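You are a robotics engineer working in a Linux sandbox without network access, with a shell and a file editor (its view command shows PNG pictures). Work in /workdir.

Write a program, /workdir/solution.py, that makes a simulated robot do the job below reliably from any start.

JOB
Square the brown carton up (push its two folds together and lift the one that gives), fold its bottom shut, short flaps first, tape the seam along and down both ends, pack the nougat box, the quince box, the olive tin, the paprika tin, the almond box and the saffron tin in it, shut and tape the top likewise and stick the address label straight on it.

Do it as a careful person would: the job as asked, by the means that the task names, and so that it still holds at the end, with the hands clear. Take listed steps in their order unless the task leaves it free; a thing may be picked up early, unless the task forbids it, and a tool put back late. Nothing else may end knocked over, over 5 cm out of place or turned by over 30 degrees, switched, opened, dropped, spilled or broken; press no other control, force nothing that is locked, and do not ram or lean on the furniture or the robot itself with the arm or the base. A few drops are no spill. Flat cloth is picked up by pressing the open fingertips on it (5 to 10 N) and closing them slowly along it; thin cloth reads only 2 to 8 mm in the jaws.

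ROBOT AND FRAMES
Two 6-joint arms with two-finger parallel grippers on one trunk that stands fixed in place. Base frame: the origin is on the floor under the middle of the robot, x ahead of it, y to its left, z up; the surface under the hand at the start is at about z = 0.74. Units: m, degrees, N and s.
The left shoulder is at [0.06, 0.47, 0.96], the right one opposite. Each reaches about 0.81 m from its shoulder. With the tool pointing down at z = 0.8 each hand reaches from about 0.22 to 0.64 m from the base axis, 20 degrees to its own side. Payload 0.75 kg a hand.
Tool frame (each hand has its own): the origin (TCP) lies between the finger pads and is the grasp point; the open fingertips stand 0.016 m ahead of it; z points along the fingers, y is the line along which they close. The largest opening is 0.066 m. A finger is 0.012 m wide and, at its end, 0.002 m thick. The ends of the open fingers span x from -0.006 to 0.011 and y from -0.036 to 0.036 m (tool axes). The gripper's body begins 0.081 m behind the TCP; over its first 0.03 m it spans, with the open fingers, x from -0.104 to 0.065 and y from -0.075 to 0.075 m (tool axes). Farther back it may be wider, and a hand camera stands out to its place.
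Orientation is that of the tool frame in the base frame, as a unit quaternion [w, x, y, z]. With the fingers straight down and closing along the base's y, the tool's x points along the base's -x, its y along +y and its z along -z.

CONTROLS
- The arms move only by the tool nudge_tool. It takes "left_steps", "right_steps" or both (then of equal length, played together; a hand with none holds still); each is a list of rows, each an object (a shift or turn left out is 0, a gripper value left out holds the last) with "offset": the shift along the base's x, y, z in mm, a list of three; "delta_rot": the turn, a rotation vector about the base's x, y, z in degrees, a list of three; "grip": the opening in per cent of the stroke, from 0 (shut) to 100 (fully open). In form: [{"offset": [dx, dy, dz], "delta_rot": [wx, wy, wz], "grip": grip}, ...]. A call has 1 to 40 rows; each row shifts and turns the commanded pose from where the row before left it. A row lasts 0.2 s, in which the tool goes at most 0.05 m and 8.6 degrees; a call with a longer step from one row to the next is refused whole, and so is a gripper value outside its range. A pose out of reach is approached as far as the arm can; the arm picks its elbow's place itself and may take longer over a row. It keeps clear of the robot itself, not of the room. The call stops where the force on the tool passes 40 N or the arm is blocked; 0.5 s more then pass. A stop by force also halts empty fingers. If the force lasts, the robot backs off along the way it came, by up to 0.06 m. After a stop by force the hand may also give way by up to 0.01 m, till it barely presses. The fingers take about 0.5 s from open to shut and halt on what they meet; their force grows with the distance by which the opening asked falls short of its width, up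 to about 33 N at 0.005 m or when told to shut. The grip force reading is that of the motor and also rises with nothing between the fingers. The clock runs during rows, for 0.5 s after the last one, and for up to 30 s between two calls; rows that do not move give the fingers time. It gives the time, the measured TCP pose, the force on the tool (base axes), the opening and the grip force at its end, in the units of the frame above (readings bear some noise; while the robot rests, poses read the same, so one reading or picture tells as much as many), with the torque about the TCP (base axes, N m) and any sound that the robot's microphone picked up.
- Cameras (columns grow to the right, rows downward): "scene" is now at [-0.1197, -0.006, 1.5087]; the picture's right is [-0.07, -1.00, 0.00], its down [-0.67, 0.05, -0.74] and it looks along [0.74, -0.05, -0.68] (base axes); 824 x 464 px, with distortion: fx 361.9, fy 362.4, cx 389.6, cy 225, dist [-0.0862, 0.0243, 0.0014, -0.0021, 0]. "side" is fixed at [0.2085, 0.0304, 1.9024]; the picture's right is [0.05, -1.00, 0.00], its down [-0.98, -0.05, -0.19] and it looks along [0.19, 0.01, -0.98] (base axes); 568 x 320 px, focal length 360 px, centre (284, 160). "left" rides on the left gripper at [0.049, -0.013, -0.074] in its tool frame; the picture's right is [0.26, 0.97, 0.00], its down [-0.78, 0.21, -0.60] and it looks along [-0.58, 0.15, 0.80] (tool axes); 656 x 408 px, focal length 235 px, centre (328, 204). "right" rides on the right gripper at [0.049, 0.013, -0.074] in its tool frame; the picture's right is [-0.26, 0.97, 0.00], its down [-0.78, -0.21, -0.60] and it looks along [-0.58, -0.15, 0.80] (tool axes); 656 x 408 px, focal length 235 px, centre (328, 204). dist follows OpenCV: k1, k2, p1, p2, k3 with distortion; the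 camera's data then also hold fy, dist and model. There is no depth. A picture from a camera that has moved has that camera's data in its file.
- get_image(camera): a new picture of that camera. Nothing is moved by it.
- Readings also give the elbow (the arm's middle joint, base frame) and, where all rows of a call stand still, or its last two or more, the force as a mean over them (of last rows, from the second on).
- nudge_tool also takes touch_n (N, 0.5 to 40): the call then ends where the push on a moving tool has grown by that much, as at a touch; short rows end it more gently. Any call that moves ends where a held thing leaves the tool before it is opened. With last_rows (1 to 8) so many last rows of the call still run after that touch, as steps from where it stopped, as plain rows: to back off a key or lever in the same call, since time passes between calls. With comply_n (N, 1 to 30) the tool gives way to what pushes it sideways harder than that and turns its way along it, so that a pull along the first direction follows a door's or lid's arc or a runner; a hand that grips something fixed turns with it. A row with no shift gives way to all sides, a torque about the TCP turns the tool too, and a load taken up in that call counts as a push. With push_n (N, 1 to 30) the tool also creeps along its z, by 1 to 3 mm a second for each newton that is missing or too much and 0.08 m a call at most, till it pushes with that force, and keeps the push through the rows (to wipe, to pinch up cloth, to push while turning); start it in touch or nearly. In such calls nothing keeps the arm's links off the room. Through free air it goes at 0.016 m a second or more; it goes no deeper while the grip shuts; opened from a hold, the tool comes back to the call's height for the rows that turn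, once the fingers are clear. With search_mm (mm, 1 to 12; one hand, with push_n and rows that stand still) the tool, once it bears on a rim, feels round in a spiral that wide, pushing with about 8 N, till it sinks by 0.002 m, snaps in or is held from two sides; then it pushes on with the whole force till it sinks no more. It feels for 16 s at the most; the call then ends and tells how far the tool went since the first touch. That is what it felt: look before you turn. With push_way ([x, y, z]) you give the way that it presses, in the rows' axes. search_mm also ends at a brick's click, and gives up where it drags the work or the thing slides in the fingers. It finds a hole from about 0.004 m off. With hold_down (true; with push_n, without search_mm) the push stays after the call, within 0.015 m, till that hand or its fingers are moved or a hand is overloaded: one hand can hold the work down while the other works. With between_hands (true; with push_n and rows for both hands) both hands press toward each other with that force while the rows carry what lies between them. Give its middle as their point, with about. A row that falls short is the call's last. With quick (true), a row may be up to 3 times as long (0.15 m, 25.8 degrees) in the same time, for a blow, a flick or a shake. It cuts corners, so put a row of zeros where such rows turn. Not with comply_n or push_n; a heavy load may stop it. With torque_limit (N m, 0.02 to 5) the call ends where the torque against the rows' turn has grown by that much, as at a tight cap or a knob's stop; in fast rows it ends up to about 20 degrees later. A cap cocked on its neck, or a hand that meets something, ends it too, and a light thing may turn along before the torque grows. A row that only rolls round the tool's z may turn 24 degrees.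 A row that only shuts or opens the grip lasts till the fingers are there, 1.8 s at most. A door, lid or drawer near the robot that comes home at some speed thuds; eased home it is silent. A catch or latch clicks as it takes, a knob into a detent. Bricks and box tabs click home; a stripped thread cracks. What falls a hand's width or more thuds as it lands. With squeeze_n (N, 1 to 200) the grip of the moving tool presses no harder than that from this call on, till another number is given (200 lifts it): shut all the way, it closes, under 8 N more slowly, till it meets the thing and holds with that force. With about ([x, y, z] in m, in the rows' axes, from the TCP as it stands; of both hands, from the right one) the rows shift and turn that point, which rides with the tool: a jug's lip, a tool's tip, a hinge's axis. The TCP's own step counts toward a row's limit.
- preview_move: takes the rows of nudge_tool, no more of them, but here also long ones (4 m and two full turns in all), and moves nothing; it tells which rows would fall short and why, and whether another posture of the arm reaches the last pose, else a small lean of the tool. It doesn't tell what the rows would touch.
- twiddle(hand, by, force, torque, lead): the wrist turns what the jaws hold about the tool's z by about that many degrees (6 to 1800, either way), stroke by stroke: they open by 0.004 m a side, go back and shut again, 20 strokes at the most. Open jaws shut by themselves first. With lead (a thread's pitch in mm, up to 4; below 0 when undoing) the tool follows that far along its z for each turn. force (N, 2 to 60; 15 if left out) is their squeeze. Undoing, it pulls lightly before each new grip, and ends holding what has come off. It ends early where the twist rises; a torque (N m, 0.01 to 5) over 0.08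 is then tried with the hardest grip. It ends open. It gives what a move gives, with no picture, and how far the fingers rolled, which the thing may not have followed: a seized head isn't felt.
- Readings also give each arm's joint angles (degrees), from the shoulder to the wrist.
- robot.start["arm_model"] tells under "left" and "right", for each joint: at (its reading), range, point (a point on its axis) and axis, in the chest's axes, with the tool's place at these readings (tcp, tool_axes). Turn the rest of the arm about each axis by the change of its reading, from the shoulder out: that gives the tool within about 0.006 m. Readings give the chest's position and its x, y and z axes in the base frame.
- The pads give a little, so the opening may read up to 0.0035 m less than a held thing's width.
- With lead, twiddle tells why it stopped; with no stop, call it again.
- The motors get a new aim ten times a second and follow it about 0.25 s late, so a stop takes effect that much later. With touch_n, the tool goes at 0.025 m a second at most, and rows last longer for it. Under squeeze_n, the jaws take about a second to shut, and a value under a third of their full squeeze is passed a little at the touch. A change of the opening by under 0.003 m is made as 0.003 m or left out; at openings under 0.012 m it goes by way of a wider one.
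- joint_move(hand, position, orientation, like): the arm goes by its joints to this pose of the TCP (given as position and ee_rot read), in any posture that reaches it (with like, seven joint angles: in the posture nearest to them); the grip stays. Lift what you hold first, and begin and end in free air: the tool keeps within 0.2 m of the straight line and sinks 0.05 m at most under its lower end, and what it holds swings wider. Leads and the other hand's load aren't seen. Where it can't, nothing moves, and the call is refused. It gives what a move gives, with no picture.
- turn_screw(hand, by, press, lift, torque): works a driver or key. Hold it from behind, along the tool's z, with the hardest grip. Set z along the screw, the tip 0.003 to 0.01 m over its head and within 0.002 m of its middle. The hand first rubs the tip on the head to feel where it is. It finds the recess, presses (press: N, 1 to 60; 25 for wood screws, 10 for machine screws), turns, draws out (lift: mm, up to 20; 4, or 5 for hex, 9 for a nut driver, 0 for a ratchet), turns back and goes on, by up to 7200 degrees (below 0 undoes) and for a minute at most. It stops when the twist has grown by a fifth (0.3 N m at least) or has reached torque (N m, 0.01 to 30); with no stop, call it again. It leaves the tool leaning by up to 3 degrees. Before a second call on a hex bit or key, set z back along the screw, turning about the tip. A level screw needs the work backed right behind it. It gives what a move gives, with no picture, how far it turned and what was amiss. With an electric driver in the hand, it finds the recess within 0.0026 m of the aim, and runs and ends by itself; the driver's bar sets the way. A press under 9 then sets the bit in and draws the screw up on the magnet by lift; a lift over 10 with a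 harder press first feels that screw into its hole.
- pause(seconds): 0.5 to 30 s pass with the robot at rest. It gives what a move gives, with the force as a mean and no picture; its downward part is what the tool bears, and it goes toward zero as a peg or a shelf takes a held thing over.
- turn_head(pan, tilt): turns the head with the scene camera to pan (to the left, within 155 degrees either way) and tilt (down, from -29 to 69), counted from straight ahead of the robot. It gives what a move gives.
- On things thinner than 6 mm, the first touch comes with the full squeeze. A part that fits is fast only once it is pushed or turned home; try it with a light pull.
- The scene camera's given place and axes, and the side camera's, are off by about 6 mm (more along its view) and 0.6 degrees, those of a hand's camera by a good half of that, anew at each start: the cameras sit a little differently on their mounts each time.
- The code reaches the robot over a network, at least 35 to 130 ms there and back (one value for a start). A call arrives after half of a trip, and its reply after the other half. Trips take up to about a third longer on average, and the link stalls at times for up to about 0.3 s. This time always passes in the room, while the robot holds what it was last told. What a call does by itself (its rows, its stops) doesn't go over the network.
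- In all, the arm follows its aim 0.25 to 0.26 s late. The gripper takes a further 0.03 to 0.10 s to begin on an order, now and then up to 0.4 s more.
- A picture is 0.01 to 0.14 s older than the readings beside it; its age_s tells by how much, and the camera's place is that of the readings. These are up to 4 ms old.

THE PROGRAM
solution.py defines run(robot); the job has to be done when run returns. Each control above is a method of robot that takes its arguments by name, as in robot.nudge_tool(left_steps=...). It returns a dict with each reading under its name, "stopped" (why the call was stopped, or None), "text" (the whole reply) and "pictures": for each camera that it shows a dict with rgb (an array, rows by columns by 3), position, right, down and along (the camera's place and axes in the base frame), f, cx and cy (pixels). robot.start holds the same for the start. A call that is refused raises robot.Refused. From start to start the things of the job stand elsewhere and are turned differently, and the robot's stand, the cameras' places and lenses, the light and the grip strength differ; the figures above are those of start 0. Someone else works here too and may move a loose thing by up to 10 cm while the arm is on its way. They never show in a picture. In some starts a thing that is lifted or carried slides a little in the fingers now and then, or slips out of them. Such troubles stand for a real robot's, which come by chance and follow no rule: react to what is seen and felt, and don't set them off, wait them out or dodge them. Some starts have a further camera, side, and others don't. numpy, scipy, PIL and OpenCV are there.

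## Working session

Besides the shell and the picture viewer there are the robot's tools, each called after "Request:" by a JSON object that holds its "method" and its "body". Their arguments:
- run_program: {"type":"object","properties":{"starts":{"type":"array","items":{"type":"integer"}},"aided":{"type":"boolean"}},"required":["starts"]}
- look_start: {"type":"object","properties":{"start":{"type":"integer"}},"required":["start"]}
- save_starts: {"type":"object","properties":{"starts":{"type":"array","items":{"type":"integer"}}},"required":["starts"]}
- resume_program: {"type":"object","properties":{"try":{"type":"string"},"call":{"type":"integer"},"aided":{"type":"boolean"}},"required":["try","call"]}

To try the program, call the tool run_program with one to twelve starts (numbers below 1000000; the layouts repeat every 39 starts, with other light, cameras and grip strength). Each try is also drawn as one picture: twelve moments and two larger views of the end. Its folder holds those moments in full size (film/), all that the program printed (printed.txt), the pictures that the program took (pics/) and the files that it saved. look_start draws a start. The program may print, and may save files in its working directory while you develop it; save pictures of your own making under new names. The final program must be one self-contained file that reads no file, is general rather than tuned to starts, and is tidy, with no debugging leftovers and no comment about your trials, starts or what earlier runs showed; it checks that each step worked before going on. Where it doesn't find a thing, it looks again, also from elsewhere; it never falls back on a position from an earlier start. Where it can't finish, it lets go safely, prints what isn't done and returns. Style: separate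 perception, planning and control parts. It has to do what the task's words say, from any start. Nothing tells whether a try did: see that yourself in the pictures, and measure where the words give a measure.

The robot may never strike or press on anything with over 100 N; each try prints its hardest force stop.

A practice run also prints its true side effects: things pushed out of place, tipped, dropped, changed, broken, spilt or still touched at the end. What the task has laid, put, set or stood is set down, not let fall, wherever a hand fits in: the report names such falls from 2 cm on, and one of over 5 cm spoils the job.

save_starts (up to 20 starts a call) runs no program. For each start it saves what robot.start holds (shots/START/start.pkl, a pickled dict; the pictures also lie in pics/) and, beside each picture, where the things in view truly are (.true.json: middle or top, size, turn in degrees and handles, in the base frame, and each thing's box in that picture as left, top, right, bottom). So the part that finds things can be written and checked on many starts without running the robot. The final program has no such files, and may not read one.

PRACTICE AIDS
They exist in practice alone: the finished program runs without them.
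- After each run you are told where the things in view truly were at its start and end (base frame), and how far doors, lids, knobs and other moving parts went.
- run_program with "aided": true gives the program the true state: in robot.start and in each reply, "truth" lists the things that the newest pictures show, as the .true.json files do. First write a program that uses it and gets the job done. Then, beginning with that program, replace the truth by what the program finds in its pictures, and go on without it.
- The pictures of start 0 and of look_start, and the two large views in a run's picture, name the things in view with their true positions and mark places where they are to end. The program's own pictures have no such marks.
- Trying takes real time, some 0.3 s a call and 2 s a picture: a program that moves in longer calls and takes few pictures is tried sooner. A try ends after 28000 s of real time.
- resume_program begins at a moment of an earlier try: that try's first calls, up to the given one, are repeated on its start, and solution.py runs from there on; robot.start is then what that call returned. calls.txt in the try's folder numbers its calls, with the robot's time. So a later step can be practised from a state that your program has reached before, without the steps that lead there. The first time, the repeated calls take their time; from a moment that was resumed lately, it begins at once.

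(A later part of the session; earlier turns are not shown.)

```bash
cd /workdir && cat src/f_ctrl.py src/g_job.py && cat tmp/e.py
```

```text
# ======================================================================================
# Control: soft arms with friction, aimed so that they come to rest where wanted
# ======================================================================================

FRICTION_BAND = vec(0.27, 0.28, 0.33, 0.17, 0.17, 0.39)
COMPLIANCE = vec(0.8, 0.26, 0.27, 1.0, 0.45, 3.0)  # degrees per N m
ROWS_PER_CALL = 40
WRIST_BEND = 12
NO_PUSH = np.zeros(6)


class Arm:
    """What is known of one arm: its readings, their zero errors, and what it was last told."""

    def __init__(self, hand, reply):
        self.hand = hand
        self.zero = np.zeros(6)
        self.read(reply)
        self.resync()

    def read(self, reply):
        h = self.hand
        coarse = np.delete(np.array(reply[h + "_joint angles"], float), 2)
        fine = inverse(h, told_tool(h, reply), coarse)
        self.q = fine if fine is not None and np.abs(fine - coarse).max() < 0.15 else coarse
        self.force = np.array(reply[h + "_ft_force"], float)
        self.torque = np.array(reply[h + "_ft_torque"], float)
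        self.opening = reply[h + "_gripper_width"]

    def resync(self):
        """Takes the arm's present place for the one that is wanted."""
        self.wanted = self.q.copy()
        self.way = np.zeros(6)
        self.aim = self.q - self.sag(self.q)
        self.push, self.extra = NO_PUSH, np.zeros(6)
        self.doubt = 1.0

    @property
    def pose(self):
        return forward(self.hand, self.q + self.zero)

    @property
    def goal(self):
        return forward(self.hand, self.wanted + self.zero)

    @property
    def shortfall(self):
        return self.goal.p - self.pose.p

    @property
    def blocked(self):
        """Whether the tool feels more than friction explains."""
        return norm(self.force + self.push[:3]) > 11

    def sag(self, q):
        """How far the arm's weight bends each joint."""
        tool, elbow, wrist, axes = arm_chain(self.hand, q)
        middle = wrist + 0.1 * tool.R[:, 2]
        shoulder = SHOULDER[self.hand]

        def lever(joint, origin, point):
            return cross(axes[joint], point - origin)[2]

        return -vec(0, 1.9 * lever(1, shoulder, elbow) + 1.7 * lever(1, shoulder, middle),
                    2.0 * lever(2, elbow, middle), 5.3 * lever(3, wrist, middle), 3.0 * lever(4, wrist, middle), 0)

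    def give(self, q, push):
        """How far each joint yields while the tool exerts this force and torque."""
        tool, elbow, wrist, axes = arm_chain(self.hand, q)
        origins = (SHOULDER[self.hand], SHOULDER[self.hand], elbow, wrist, wrist, wrist)
        return COMPLIANCE * [axis @ (cross(tool.p - o, push[:3]) + push[3:]) for axis, o in zip(axes, origins)]

    def joints_along(self, poses):
        path, q = [], self.wanted + self.zero
        for pose in poses:
            q = inverse(self.hand, pose, q)
            if joint_margin(q) < -2:
                raise Failure(f"the {self.hand} arm does not reach {pose.p.round(3)}")
            path.append(q - self.zero)
        return path

    def row_to(self, q):
        """The row that brings the joints to q, ahead of them by their friction, sag and load."""
        sag = self.sag(q)
        self.way = np.clip(self.way + (q - self.wanted) / 0.1, -1, 1)
        aim = q - sag + self.way * (FRICTION_BAND + 0.45 * np.abs(sag)) + self.give(q, self.push) + self.extra
        aim = np.clip(aim, JOINT_RANGE[:, 0] - 1, JOINT_RANGE[:, 1] + 1)
        old, new = forward(self.hand, self.aim), forward(self.hand, aim)
        self.wanted, self.aim = q, aim
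        return {"offset": ((new.p - old.p) * 1000).tolist(), "delta_rot": to_rotvec(new.R @ old.R.T).tolist()}

    def learn(self, gain):
        """In free air, what is left between wanted and read tells where the aim truly is."""
        if self.blocked:
            return
        self.aim = self.aim + max(gain, self.doubt) * np.clip(self.q - self.wanted, -3, 3)
        self.doubt *= 0.5


class Body:
    """Moves both arms through true poses."""

    def __init__(self, robot):
        self.robot = robot
        self.arms = {h: Arm(h, robot.start) for h in HANDS}
        self.left, self.right = self.arms["left"], self.arms["right"]
        self.reply = robot.start

    def take(self, reply):
        self.reply = reply
        for arm in self.arms.values():
            arm.read(reply)
        return reply

    def send(self, rows, **options):
        """Plays rows; False if a force or an obstacle stopped them."""
        count = len(next(iter(rows.values())))
        for first in range(0, count, ROWS_PER_CALL):
            steps = {h + "_steps": r[first:first + ROWS_PER_CALL] for h, r in rows.items()}
            reply = self.take(self.robot.nudge_tool(**steps, **options))
            if reply["stopped"]:
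                break
        return self.followed(reply, rows)

    def move(self, paths, push=None, step=0.032, turn=6.0, **options):
        """paths: for each hand a pose or a list of poses, passed in step with the other hand's.

        push: for each hand what the tool is to exert there (likewise one or a list); else it stays.
        """
        def listed(item):
            return item if isinstance(item, list) else [item]

        stops = {h: listed(p) for h, p in paths.items()}
        pushes = {h: [np.r_[f, 0, 0, 0][:6] for f in listed((push or {}).get(h, self.arms[h].push))] for h in paths}
        last = {h: (self.arms[h].goal, self.arms[h].push) for h in paths}
        poses, loads = {h: [] for h in paths}, {h: [] for h in paths}
        for i in range(max(map(len, [*stops.values(), *pushes.values()]))):
            ahead = {h: (stops[h][min(i, len(stops[h]) - 1)], pushes[h][min(i, len(pushes[h]) - 1)]) for h in paths}
            gaps = np.array([(*last[h][0].gap(ahead[h][0]), norm(ahead[h][1] - last[h][1])) for h in paths])
            count = max(1, int(np.ceil((gaps / (step, turn, 4.0)).max() - 1e-6)))
            for h, part in itertools.product(paths, np.arange(1, count + 1) / count):
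                poses[h].append(last[h][0].towards(ahead[h][0], part))
                loads[h].append(last[h][1] + (ahead[h][1] - last[h][1]) * part)
            last = ahead
        return self.play({h: self.arms[h].joints_along(poses[h]) for h in paths}, loads, **options)

    def play(self, joints, loads=None, grip=None, free=True, rest=0, **options):
        """free: the move ends in free air, so that what contact added to the aim is dropped."""
        rows = {h: [] for h in joints}
        for h, path in joints.items():
            arm = self.arms[h]
            for i, q in enumerate(path):
                arm.push = loads[h][i] if loads else arm.push
                arm.extra = arm.extra * (1 - free / min(3 - min(i, 2), len(path) - i))
                rows[h].append(arm.row_to(q))
            rows[h] += [{} for _ in range(rest)]
        rows = within_limits(rows)
        for h, opening in (grip or {}).items():
            rows[h][0]["grip"] = float(np.clip(opening / 0.066 * 100, 0, 100))
        done = self.send(rows, **options)
        if done and free:
            for h in joints:
                self.arms[h].learn(0.35)
        return done

    def insist(self, *hands, gain=1.0, limit=2.0):
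        """Against something springy: leads the aim further by what the joints still lack."""
        for h in hands:
            arm = self.arms[h]
            arm.extra = arm.extra + gain * np.clip(arm.wanted - arm.q, -limit, limit)
        return self.play({h: [self.arms[h].wanted] for h in hands}, free=False)

    def travel(self, routes, **options):
        """Goes by the joints through a list of true joint angles for each hand."""
        paths = {}
        for h, stops in routes.items():
            arm, paths[h] = self.arms[h], []
            start = arm.wanted
            for end in np.array(stops) - arm.zero:
                if start[4] * end[4] < 0:
                    middle = start + (end - start) * np.clip(start[4] / (start[4] - end[4]), 0.3, 0.7)
                    middle[4] = np.sign(start[4]) * WRIST_BEND
                    if not (self.play({h: paths[h] + joint_path(h, start, middle)}) and self.bend_over(h)):
                        return False
                    start, paths[h] = arm.wanted, []
                start, paths[h] = end, paths[h] + joint_path(h, start, end)
        count = max(map(len, paths.values()))
        return self.play({h: path + path[-1:] * (count - len(path)) for h, path in paths.items()}, **options)

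    def bend_over(self, hand):
        """Bends the wrist through straight to its other side, which rows cannot be trusted to do."""
        arm = self.arms[hand]
        arm.row_to(arm.wanted * vec(1, 1, 1, 1, -1, 1))
        aim = forward(hand, arm.aim)
        try:
            reply = self.robot.joint_move(hand=hand, position=aim.p.tolist(), like=np.insert(arm.aim, 2, 0).tolist(),
                                          orientation=np.roll(Rotation.from_matrix(aim.R).as_quat(), 1).tolist())
        except self.robot.Refused:
            arm.resync()
            return False
        return self.followed(self.take(reply), [hand])

    def followed(self, reply, hands):
        """Whether the arms did as told; if not, they go on from where they are."""
        astray = any(abs(self.arms[h].q[3] - self.arms[h].wanted[3]) > 60 for h in hands)
        if not (astray or reply["stopped"] or any("out of reach" in key for key in reply)):
            return True
        for h in hands:
            self.arms[h].resync()
        return False

    def settle(self, *hands, tolerance=0.0012, tries=3):
        """Takes out what friction has left of the last move."""
        for _ in range(tries):
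            rows = {}
            for h in hands:
                arm = self.arms[h]
                if norm(arm.shortfall) > tolerance and not arm.blocked:
                    miss = arm.wanted - arm.q
                    arm.way = np.where(np.abs(miss) > 0.08, np.sign(miss), arm.way)
                    rows[h] = [arm.row_to(arm.wanted)]
            if not rows or not self.send(within_limits(rows)):
                return
            for h in rows:
                self.arms[h].learn(0.7)

    def grip(self, hand, opening, **options):
        self.send({hand: [{"grip": float(np.clip(opening / 0.066 * 100, 0, 100))}]}, **options)
        return self.arms[hand].opening


def within_limits(rows):
    """Splits rows that are longer than the robot allows."""
    out = {h: [] for h in rows}
    for together in zip(*rows.values()):
        size = max(max(norm(r.get("offset", 0)) / 49, norm(r.get("delta_rot", 0)) / 8.4) for r in together)
        parts = max(1, int(np.ceil(size)))
        for h, row in zip(rows, together):
            out[h] += [{key: [x / parts for x in value] for key, value in row.items()} for _ in range(parts)]
    return out


# ======================================================================================
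# Control: the steps of the job
# ======================================================================================


class Worker:
    """The robot with its eyes, and what it knows of the room."""

    def __init__(self, robot):
        self.robot, self.body, self.eyes, self.room = robot, Body(robot), Eyes(robot.start), Room()
        self.arms = self.body.arms
        self.loads = {h: np.zeros((0, 4)) for h in HANDS}

    def balls(self, hand, q=None):
        """The arm, and what it carries, in this posture or as it is."""
        arm, load = self.arms[hand], self.loads[hand]
        q = arm.q + arm.zero if q is None else q
        return np.r_[arm_balls(hand, q, arm.opening), np.c_[forward(hand, q) @ load[:, :3], load[:, 3]]]

    def gap_at(self, hand, but=()):
        """A function that tells how much room a list of postures of this arm has."""
        other = self.balls(OTHER[hand])

        def gap(postures):
            balls = np.concatenate([self.balls(hand, q) for q in postures])
            return min(self.room.gaps(balls, but).min(), between(balls, other).min())
        return gap

    def go_to(self, hand, q, but=(), **options):
        """Takes an arm round everything to this posture."""
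        arm = self.arms[hand]
        for _ in range(3):
            if self.body.travel({hand: route(hand, arm.wanted + arm.zero, q, self.gap_at(hand, but))}, **options):
                return
        raise Failure(f"the {hand} arm is held up on its way")

    def park(self, *hands):
        for hand in hands:
            self.go_to(hand, PARK[hand])

    def look(self, name="scene"):
        picture = self.robot.get_image(camera=name)["pictures"][name]
        read = {h: arm.q for h, arm in self.arms.items()}
        return self.eyes.view(name, picture, read, np.concatenate([self.balls(h) for h in HANDS]))

    def look_closely(self, hand, target, height=0.2):
        """A picture of the target by the hand's camera."""
        postures = viewpoints(hand, self.eyes.mounts[hand], target, (height, height + 0.05), (0.05, 0.12), self.gap_at(hand))
        if not postures:
            raise Failure(f"the {hand} camera finds no place to look from")
        self.go_to(hand, min(postures, key=lambda q: norm(q - self.arms[hand].q)), rest=1)
        return self.look(hand)

import builtins, pickle, time
def print(*a):
    with open('log.txt','a') as f: builtins.print(*a,file=f)
def run(robot):
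    w=Worker(robot); T={t['name']:t for t in robot.start.get('truth',[])}; V=[]
    g=robot.get_image
    class R:
        def get_image(s,camera):
            r=g(camera=camera); T.update({t['name']:t for t in r.get('truth') or []}); V.append(dict(name=camera,pic=r['pictures'][camera],q={h:a.q.copy() for h,a in w.arms.items()},truth=r.get('truth'),keys=list(r))); return r
    w.robot=R()
    try:
        w.park('left','right'); v0=w.look(); robot.turn_head(pan=0,tilt=52); v=w.look(); c,q=find_flat_carton(v); views=[v]; print(c.numbers,q)
        w.room.things['low']=[block((0,-1,0),(1,1,.82))]
        for h in HANDS:
            t0=time.process_time(); P=viewpoints(h,w.eyes.mounts[h],c.middle,(.26,.34),(.08,.2),w.gap_at(h)); n=len(P); P=shortest_tour(w.arms[h].q,w.eyes.telling_postures(h,P[::max(1,n//60)],8)); print(h,n,time.process_time()-t0,np.array(P).round())
            for q in P: w.go_to(h,q,rest=1); views.append(w.look(h))
            w.park(h)
        views.append(w.look()); t0=time.process_time(); c,sup=w.eyes.calibrate(c,views); print(c.numbers,np.round(sup,2),w.eyes.errors.round(4),time.process_time()-t0,w.body.reply['time_s'])
        for h in HANDS: w.arms[h].zero=w.eyes.zero(h)
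        del w.room.things['low']; w.room.things['low']=[block((0,-1,0),(1,1,.80))]
        bd,_=find_board(views[-1]); G,_=find_gun(views[-1:],vec(.43,-.28,0),.22)
        for d in (-.06,.06): w.look_closely('left',bd.pose@vec(0,d,.03),.2)
        w.park('left'); w.look_closely('right',G@vec(-.14,.05,0),.24); w.look_closely('right',G@vec(-.05,.03,0),.2)
        L=np.array(T['address label']['centre']); w.look_closely('right',L,.17); w.look_closely('right',L,.25); w.park('right'); w.look()
    finally:
        for v in V: v['pic']=dict(v['pic'],rgb=cv2.imencode('.png',v['pic']['rgb'])[1])
        pickle.dump((V,T,w.eyes.mounts['left'].__dict__,w.eyes.mounts['right'].__dict__),open('views.pkl','wb'))
```

```bash
cd /workdir && cat src/c_things.py src/d_eyes.py
```

```text
# ======================================================================================
# Perception: the things of the job
# ======================================================================================

LYING, ON_FLAPS, UPRIGHT = "lying", "on its flaps", "upright"
LENGTH, WIDTH, HEIGHT, CARD, FLAP = 0.21, 0.14, 0.096, 0.004, 0.071
FAR, LEFT, NEAR, RIGHT = range(4)


def brown(view):
    return view.tint(32, 8, 0.24, 0.62)


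class Carton:
    """The carton as a tube: x along its long walls, z toward the end that is being worked on.

    corner is the angle between the walls; flaps tells how far those of that end are folded in.
    """

    def __init__(self, x, y, yaw, corner, stance, flaps=(0, 0, 0, 0)):
        self.numbers, self.stance, self.flaps = vec(x, y, yaw, corner), stance, np.array(flaps, float)
        self.yaw, self.corner, self.u = yaw, corner, heading(yaw)
        self.w = cross(Z, self.u)
        if stance == LYING:
            self.pose = Pose(vec(x, y, TABLE + CARD + WIDTH / 2 * sind(corner)), frame(-self.w, x=self.u))
        else:
            self.pose = Pose(vec(x, y, TABLE + HEIGHT / 2 + (FLAP if stance == ON_FLAPS else CARD / 2)), rot_z(yaw))
        self.middle = self.pose.p
        self.top = self.middle + Z * (HEIGHT + CARD) / 2

    def moved(self, numbers):
        return Carton(*numbers, *self.numbers[len(numbers):], self.stance, self.flaps)

    def with_flaps(self, angles):
        return Carton(*self.numbers, self.stance, [angles.get(side, old) for side, old in enumerate(self.flaps)])

    def facing(self, yaw):
        """The same standing carton, with its x the way that is nearer to yaw."""
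        halves = round((yaw - self.yaw) / 180)
        return Carton(*self.numbers + (0, 0, 180 * halves, 0), self.stance, np.roll(self.flaps, 2 * halves))

    def wall(self, side):
        """The middle of a wall, with its y outward."""
        slant = heading(self.corner)
        centre, along = (slant * WIDTH / 2, X) if side % 2 else (X * LENGTH / 2, -slant)
        sign = 1 if side < 2 else -1
        out = cross(Z, along)
        return self.pose @ Pose(sign * (centre + out * CARD / 2), np.column_stack([sign * along, sign * out, Z]))

    def hinge(self, side, end=1):
        """The middle of a flap's crease, with its y outward and its z along the unfolded flap."""
        return self.wall(side) @ Pose(Z * end * (HEIGHT / 2 - (0 if side % 2 else CARD)), np.diag([end, 1.0, end]))

    def flap(self, side, angle, end=1):
        pose = self.hinge(side, end) @ Pose(np.zeros(3), rot_x(angle)) @ Pose(Z * (FLAP + 0.001) / 2, np.eye(3))
        return Box(pose, ((LENGTH if side % 2 else WIDTH) / 2 - 0.0025, CARD / 2, (FLAP - 0.001) / 2))

    def parts(self):
        """The four flaps of the working end, the walls, and the other flaps."""
        return ([self.flap(side, self.flaps[side]) for side in range(4)]
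                + [Box(self.wall(side), ((LENGTH if side % 2 else WIDTH) / 2, CARD / 2, HEIGHT / 2)) for side in range(4)]
                + [self.flap(side, 0, -1) for side in range(4) if self.stance != UPRIGHT])

    def model(self, numbers):
        return self.moved(numbers).parts()


def find_flat_carton(view):
    """The flat carton anywhere before the robot, and how sure that is."""
    flat = Carton(0.42, 0.05, 0, 2, LYING)
    rough, _ = match(view, brown(view), flat.model, flat.middle, 0.25, range(-180, 0, 6), 0.006)
    place, backing = fit(flat.model, rough, (0.02, 0.02, 6), [view], brown, (8, 5, 3))

    def creases(carton):
        uv = view.project(carton.pose @ np.array([(-0.035 + dx, 0.004, z) for dx in (-0.012, -0.002, 0, 0.002, 0.012)
                                                  for z in (-0.1, -0.085, -0.07, 0.07, 0.085, 0.1)]))
        shade = np.median(sample(view.rgb.mean(2), uv.reshape(5, -1, 2)), axis=1)
        return (shade[0] + shade[4]) / 2 - shade[1:4].min()

    return max((flat.moved(place + (0, 0, turn)) for turn in (0, 180)), key=creases), backing


def flap_evidence(carton, side, views, tints, screens):
    """How much of a flap's edges the views show where this carton has them, less what they lack."""
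    parts, total = carton.parts(), 0.0
    for view, tint in zip(views, tints):
        outline = Outline(parts, view, [side], screens).search(2, tint)
        total += (np.minimum(outline.strength, 0.6) * np.exp(-outline.offset ** 2 / 2.5) - 0.17).sum()
    return total


def find_carton(expected, views, radius, flaps=None, screens=()):
    """The carton within radius of where it is expected, and how sure that is.

    flaps: for each side whose flap may have moved, the least and the greatest angle.
    """
    tints, flaps = [brown(view) for view in views], flaps or {}
    turn = min(90, 15 + 400 * radius)
    place, _ = match(views[0], tints[0], expected.model, expected.middle, radius,
                     expected.yaw + np.arange(-turn, turn + 1, 4), 0.004)
    x, _ = fit(expected.model, np.r_[place, expected.corner], (0.008, 0.008, 4, 2), views, brown, (6, 4, 3), screens=screens)
    carton = expected.moved(x)
    spread = np.r_[0.004, 0.004, 2, 2, [5 if side in flaps else 2 for side in range(4)]]
    for _ in range(2 if flaps else 1):
        for side, (least, most) in flaps.items():
            angles = np.arange(least, most + 1, 4)
            scores = [flap_evidence(carton.with_flaps({side: a}), side, views, tints, screens) for a in angles]
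            carton = carton.with_flaps({side: angles[np.argmax(scores - 0.01 * np.abs(angles - expected.flaps[side]))]})
        x, backing = fit(lambda x: Carton(*x[:4], expected.stance, x[4:]).parts(), np.r_[carton.numbers, carton.flaps],
                         spread, views, brown, (3, 2, 2), screens=screens)
        carton = Carton(*x[:4], expected.stance, x[4:])
    return carton, backing


def find_lying_carton(expected, views):
    """The carton on its side, however far it stands open."""
    def score(corner):
        guess = Carton(*expected.numbers[:3], corner, LYING)
        place, likeness = match(views[0], brown(views[0]), guess.model, guess.middle, 0.1, guess.yaw + np.arange(-24, 25, 6), 0.005)
        return likeness, guess.moved(place)

    guesses = sorted(map(score, (2, 20, 40, 55, 70, 85, 100)), key=lambda item: -item[0])
    return max((find_carton(guess, views, 0.01) for _, guess in guesses[:3]), key=lambda item: item[1])


GOODS = {  # size, and hue, its tolerance and least saturation
    "nougat box": ((0.100, 0.042, 0.024), None),
    "quince box": ((0.066, 0.046, 0.034), (29, 8, 0.54)),
    "olive tin": ((0.066, 0.044, 0.030), (92, 20, 0.25)),
    "paprika tin": ((0.050, 0.036, 0.040), (3, 10, 0.45)),
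    "almond box": ((0.060, 0.040, 0.036), (-145, 15, 0.35)),
    "saffron tin": ((0.042, 0.034, 0.024), (50, 7, 0.55)),
}
BOARD = vec(0.2, 0.3, 0.01)


def lying_box(size, foot):
    """The model of a box that stands level; a fourth number, if any, raises it."""
    return lambda x: [Box(Pose(vec(x[0], x[1], foot + size[2] / 2 + sum(x[3:])), rot_z(x[2])), np.array(size) / 2)]


def pale_wood(view):
    return view.tint(41, 7, 0.12, 0.31)


def lettered_cream(view):
    """Pale, with dark lettering near."""
    stroke = disc(max(2, 0.007 * view.focal[0] / (view.pose.p[2] - TABLE)))
    paper = cv2.morphologyEx(view.rgb, cv2.MORPH_CLOSE, stroke)
    light = paper.max(2)
    pale = ramp((light - paper.min(2)) / (light + 0.03), 0.19, 0.11) * ramp(light, 0.6, 0.8)
    ink = ramp((paper - view.rgb).mean(2) / (light + 0.03), 0.08, 0.2) * cv2.erode(pale, disc(1))
    return np.float32(pale * ramp(cv2.blur(cv2.dilate(ink, stroke), (2 * len(stroke) - 1,) * 2), 0.05, 0.4))


def goods_tint(name, view):
    colour = GOODS[name][1]
    return colour and view.tint(*colour)


def yaw_of(pose):
    return atan2d(pose.R[1, 0], pose.R[0, 0])


def find_goods(name, view, middle, radius, foot, size=None):
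    """One of the goods as a box, and how sure that is."""
    size, tint = size or GOODS[name][0], goods_tint(name, view)
    model = lying_box(size, foot)
    sought = lying_box((*size[:2], 0), foot + size[2]) if tint is None else model
    likeness, place = lettered_cream(view) if tint is None else tint, middle
    for span in (radius, 0.02):
        place, score = match(view, likeness, sought, vec(*place[:2], foot + size[2]), span, range(0, 180, 6), 0.002)
    place, backing = fit(model, place, (0.005, 0.005, 6), [view], lambda view: tint, (4, 3, 2))
    return model(place)[0], min(2 * score, 0.3 + backing)


def box_close_up(box, view, screens=()):
    """A box that is roughly known, by its edges alone: from near, glare takes its colours."""
    model = lying_box(2 * box.half, box.pose.p[2] - box.half[2])
    place, score = match_edges(view, model, vec(*box.pose.p[:2], yaw_of(box.pose)), 0.03, 48, screens)
    place, _ = fit(model, place, (0.003, 0.003, 4), [view], None, (3, 2), screens=screens)
    return model(place)[0], score


def find_board(view):
    model = lying_box(BOARD, TABLE)
    wares = np.max([goods_tint(name, view) for name in GOODS if GOODS[name][1]], axis=0)
    likeness = np.maximum(pale_wood(view), 0.8 * wares)
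    place, score = match(view, likeness, model, vec(0.48, 0.38, TABLE), 0.25, range(0, 180, 5), 0.005)
    place, _ = fit(model, place, (0.01, 0.01, 5), [view], pale_wood, (5, 3))
    return model(place), 2 * score


ROLLER = 0.012
GUN_HEIGHT = TABLE + 0.029
GUN_BALLS = np.array([(0, 0, 0, 0.027), (-0.04, 0.018, 0, 0.034), (-0.104, 0.061, 0, 0.06), (-0.16, 0.035, 0, 0.035)]
                     + [(x, 0.035, 0, 0.019) for x in (-0.21, -0.245, -0.28)])


def gun_parts(pose):
    """The hub, handle and roll of the tape gun: its origin is in the roller, x to the nose, y to the roll."""
    def at(*place):
        return pose @ Pose(vec(*place), np.eye(3))

    return [Cylinder(at(-0.104, 0.061, 0), 0.038, 0.0255), Box(at(-0.228, 0.035, 0), (0.0645, 0.009, 0.0155)),
            Cylinder(at(-0.104, 0.061, 0), 0.054, 0.025)]


def whole_gun(pose):
    return gun_parts(pose) + [Box(pose @ Pose(vec(-0.085, 0.012, 0), np.eye(3)), (0.098, 0.025, 0.029))]


def lying_gun(x):
    """The gun's pose on the table, from the place of its middle."""
    return Pose(vec(x[0], x[1], GUN_HEIGHT), rot_z(x[2])) @ Pose(vec(0.14, -0.052, 0), np.eye(3))


def gun_green(view):
    return view.tint(145, 25, 0.22)


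def gun_colours(view):
    return np.maximum(gun_green(view), view.tint(30, 9, 0.46))


def find_gun(views, middle, radius):
    def greens(x):
        hub, handle, _ = gun_parts(lying_gun(x))
        return [Cylinder(hub.pose + Z * hub.half[2], hub.half[0], 0), handle]

    place = middle
    for span, yaws in ((radius, range(-180, 180, 8)), (0.02, None)):
        place, score = match(views[0], gun_green(views[0]), greens, vec(*place[:2], GUN_HEIGHT + 0.02), span,
                             yaws or place[2] + np.arange(-8, 9, 2))
    place, _ = fit(lambda x: gun_parts(lying_gun(x)), place, (0.006, 0.006, 4), views, gun_colours, (6, 4, 3, 2))
    return lying_gun(place), 1.5 * score


LABEL = vec(0.09, 0.06, 0)
LABEL_HEIGHT = TABLE + 0.0755
FEEDER = vec(0.1086, 0.118, 0.074)


def feeder_parts(x):
    """The label and the feeder under it, from the label's middle and the way into the feeder."""
    label = Pose(vec(x[0], x[1], LABEL_HEIGHT), rot_z(x[2]))
    return [Box(label, LABEL / 2), Box(label @ Pose(vec(0.0425, 0, -0.0385), np.eye(3)), FEEDER / 2)]


def slate(view):
    bluish = np.maximum(ramp(view.saturation, 0.25, 0.15), ramp(np.abs(wrap(view.hue + 140)), 45, 30))
    return np.float32(ramp(view.value, 0.74, 0.6) * bluish)


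def find_feeder(views, middle, radius):
    view, place = views[0], middle
    for span in (radius, 0.02):
        place, score = match(view, slate(view), feeder_parts, vec(*place[:2], LABEL_HEIGHT), span, range(-84, 85, 6), unlike=1)
    body = feeder_parts(place)[1].pose.p
    guesses = [vec(*(body - 0.0425 * heading(yaw))[:2], yaw) for yaw in place[2] + vec(0, 90, -90) if abs(yaw) < 100]
    place, _ = max((match_edges(view, feeder_parts, guess, 0.024, 12) for guess in guesses), key=lambda item: item[1])
    place, backing = fit(feeder_parts, place, (0.004, 0.004, 4), views, None, (4, 3, 2))
    return feeder_parts(place), min(2 * score, 0.3 + backing)


def leaflet_parts(x):
    """The leaflet on its stand, from the middle of its foot."""
    foot = Pose(vec(x[0], x[1], TABLE), rot_z(x[2]) @ rot_y(33))
    return [Box(foot @ Pose(Z * 0.158, np.eye(3)), (0.003, 0.21, 0.158))]


def find_leaflet(view):
    """By its rows of drawings on white."""
    stroke = disc(0.036 * view.focal[0])
    paper = cv2.morphologyEx(view.rgb.min(2), cv2.MORPH_CLOSE, stroke)
    drawn = ramp(paper - view.rgb.min(2), 0.15, 0.3)
    likeness = np.float32(ramp(paper, 0.6, 0.75) * ramp(cv2.morphologyEx(drawn, cv2.MORPH_CLOSE, stroke), 0.2, 0.6))
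    place = vec(0.66, 0.05)
    for radius in (0.25, 0.08, 0.03):
        place, score = match(view, likeness, leaflet_parts, vec(*place[:2], TABLE), radius, range(-30, 31, 6), 0.008)
    place, _ = fit(leaflet_parts, place, (0.02, 0.02, 5), [view], None, (8, 5, 3))
    return leaflet_parts(place), 2 * score

# ======================================================================================
# Perception: where the cameras and the hands truly are
# ======================================================================================

ZERO_SPREAD = vec(1.5, 0.4, 0.4, 2.5, 2.0, 2.0)
MOUNT_SPREAD = vec(0.003, 0.003, 0.005, 0.35, 0.35, 0.35)
FINGER_EDGES = [Edge(vec(*start) * (1, side, 1), vec(*end) * (1, side, 1), vec(*out) * (1, side, 1))
                for side in (1, -1) for start, end, out in (
                    ((0.0087, 0.033, 0.016), (0.0159, 0.0491, -0.02), X),
                    ((0.0098, 0.033, 0.016), (-0.0022, 0.033, 0.016), Z),
                    ((-0.0022, 0.033, 0.016), (-0.0102, 0.033, -0.03), -X - Y))]
HEAD_SPREAD = vec(0.006, 0.006, 0.01, 0.6, 0.6, 0.6)


def small_pose(numbers):
    return Pose(numbers[:3], from_rotvec(numbers[3:]))


def told_tool(hand, reply):
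    w, x, y, z = reply[hand + "_ee_rot"]
    return Pose(reply[hand + "_position"], Rotation.from_quat([x, y, z, w]).as_matrix())


class Eyes:
    """The cameras, and the errors of their mounts and of the joints' zeros."""

    def __init__(self, start):
        self.mounts = {h: told_tool(h, start).inverse() @ View(h, start["pictures"][h]).told for h in HANDS}
        self.errors = np.zeros(30)

    def zero(self, hand, errors=None):
        return (self.errors if errors is None else errors)[12 * HANDS.index(hand):][:6]

    def hand_camera(self, hand, read, errors):
        tool = forward(hand, read + self.zero(hand, errors))
        return tool @ self.mounts[hand] @ small_pose(errors[12 * HANDS.index(hand) + 6:][:6])

    def place(self, view, errors):
        if view.name in HANDS:
            return self.hand_camera(view.name, view.joints, errors)
        return view.told @ small_pose(errors[24:])

    def view(self, name, picture, read, balls):
        """read: the joint readings of each arm; balls: what of the robot may be in the way."""
        view = View(name, picture)
        if name in HANDS:
            view.joints = inverse(name, view.told @ self.mounts[name].inverse(), read[name])
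            view.joints = read[name] if view.joints is None else view.joints
        view.pose = self.place(view, self.errors)
        view.hide(balls)
        return view

    def mount_error(self, hand, views):
        """How the camera sits, from where its pictures show the open fingers."""
        view = View(hand, dict(views[0].picture, rgb=np.median([view.picture["rgb"] for view in views], axis=0)))
        error, backing = fit(lambda x: FINGER_EDGES, np.zeros(6), MOUNT_SPREAD, [view],
                             lambda view: np.float32(ramp(view.value, 0.62, 0.4)), (40, 30, 20, 12, 8, 4, 3, 2),
                             lambda x: [self.mounts[hand] @ small_pose(x)])
        return error * (backing > 0.4)

    def calibrate(self, carton, views):
        """Fits the errors so that all views agree on the flat carton; returns it, and each view's support."""
        for i, hand in enumerate(HANDS):
            self.errors[12 * i + 6:][:6] = self.mount_error(hand, [view for view in views if view.name == hand])
        known = MOUNT_SPREAD * (0.2, 0.2, 0.12, 1, 1, 1)
        spread = np.r_[0.01, 0.01, 1, 0.5, ZERO_SPREAD, known, ZERO_SPREAD, known, HEAD_SPREAD]
        x, _ = fit(lambda x: carton.model(x[:4]), np.r_[carton.numbers, self.errors], spread, views, brown,
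                   (40, 25, 14, 8, 4, 3, 2), lambda x: [self.place(view, x[4:]) for view in views])
        self.errors, carton = x[4:], carton.moved(x[:4])
        return carton, [support(carton.parts(), [view], brown) for view in views]

    def telling_postures(self, hand, postures, count):
        """Those of the postures whose pictures together tell most about the hand's errors."""
        spread = np.r_[ZERO_SPREAD, MOUNT_SPREAD, ZERO_SPREAD, MOUNT_SPREAD][:12]
        slopes = []
        for q in postures:
            base, columns = self.hand_camera(hand, q, 0 * self.errors), []
            for i in range(12):
                errors = np.zeros(30)
                errors[12 * HANDS.index(hand) + i] = spread[i]
                moved = self.hand_camera(hand, q, errors)
                columns.append(np.r_[(moved.p - base.p) / 0.001, to_rotvec(moved.R @ base.R.T) / 0.2])
            slopes.append(np.array(columns))
        known, chosen = np.eye(12), []
        for _ in range(count):
            best = min(set(range(len(postures))) - set(chosen),
                       key=lambda i: np.trace(np.linalg.inv(known + slopes[i] @ slopes[i].T)))
            known, chosen = known + slopes[best] @ slopes[best].T, chosen + [best]
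        return [postures[i] for i in chosen]
```

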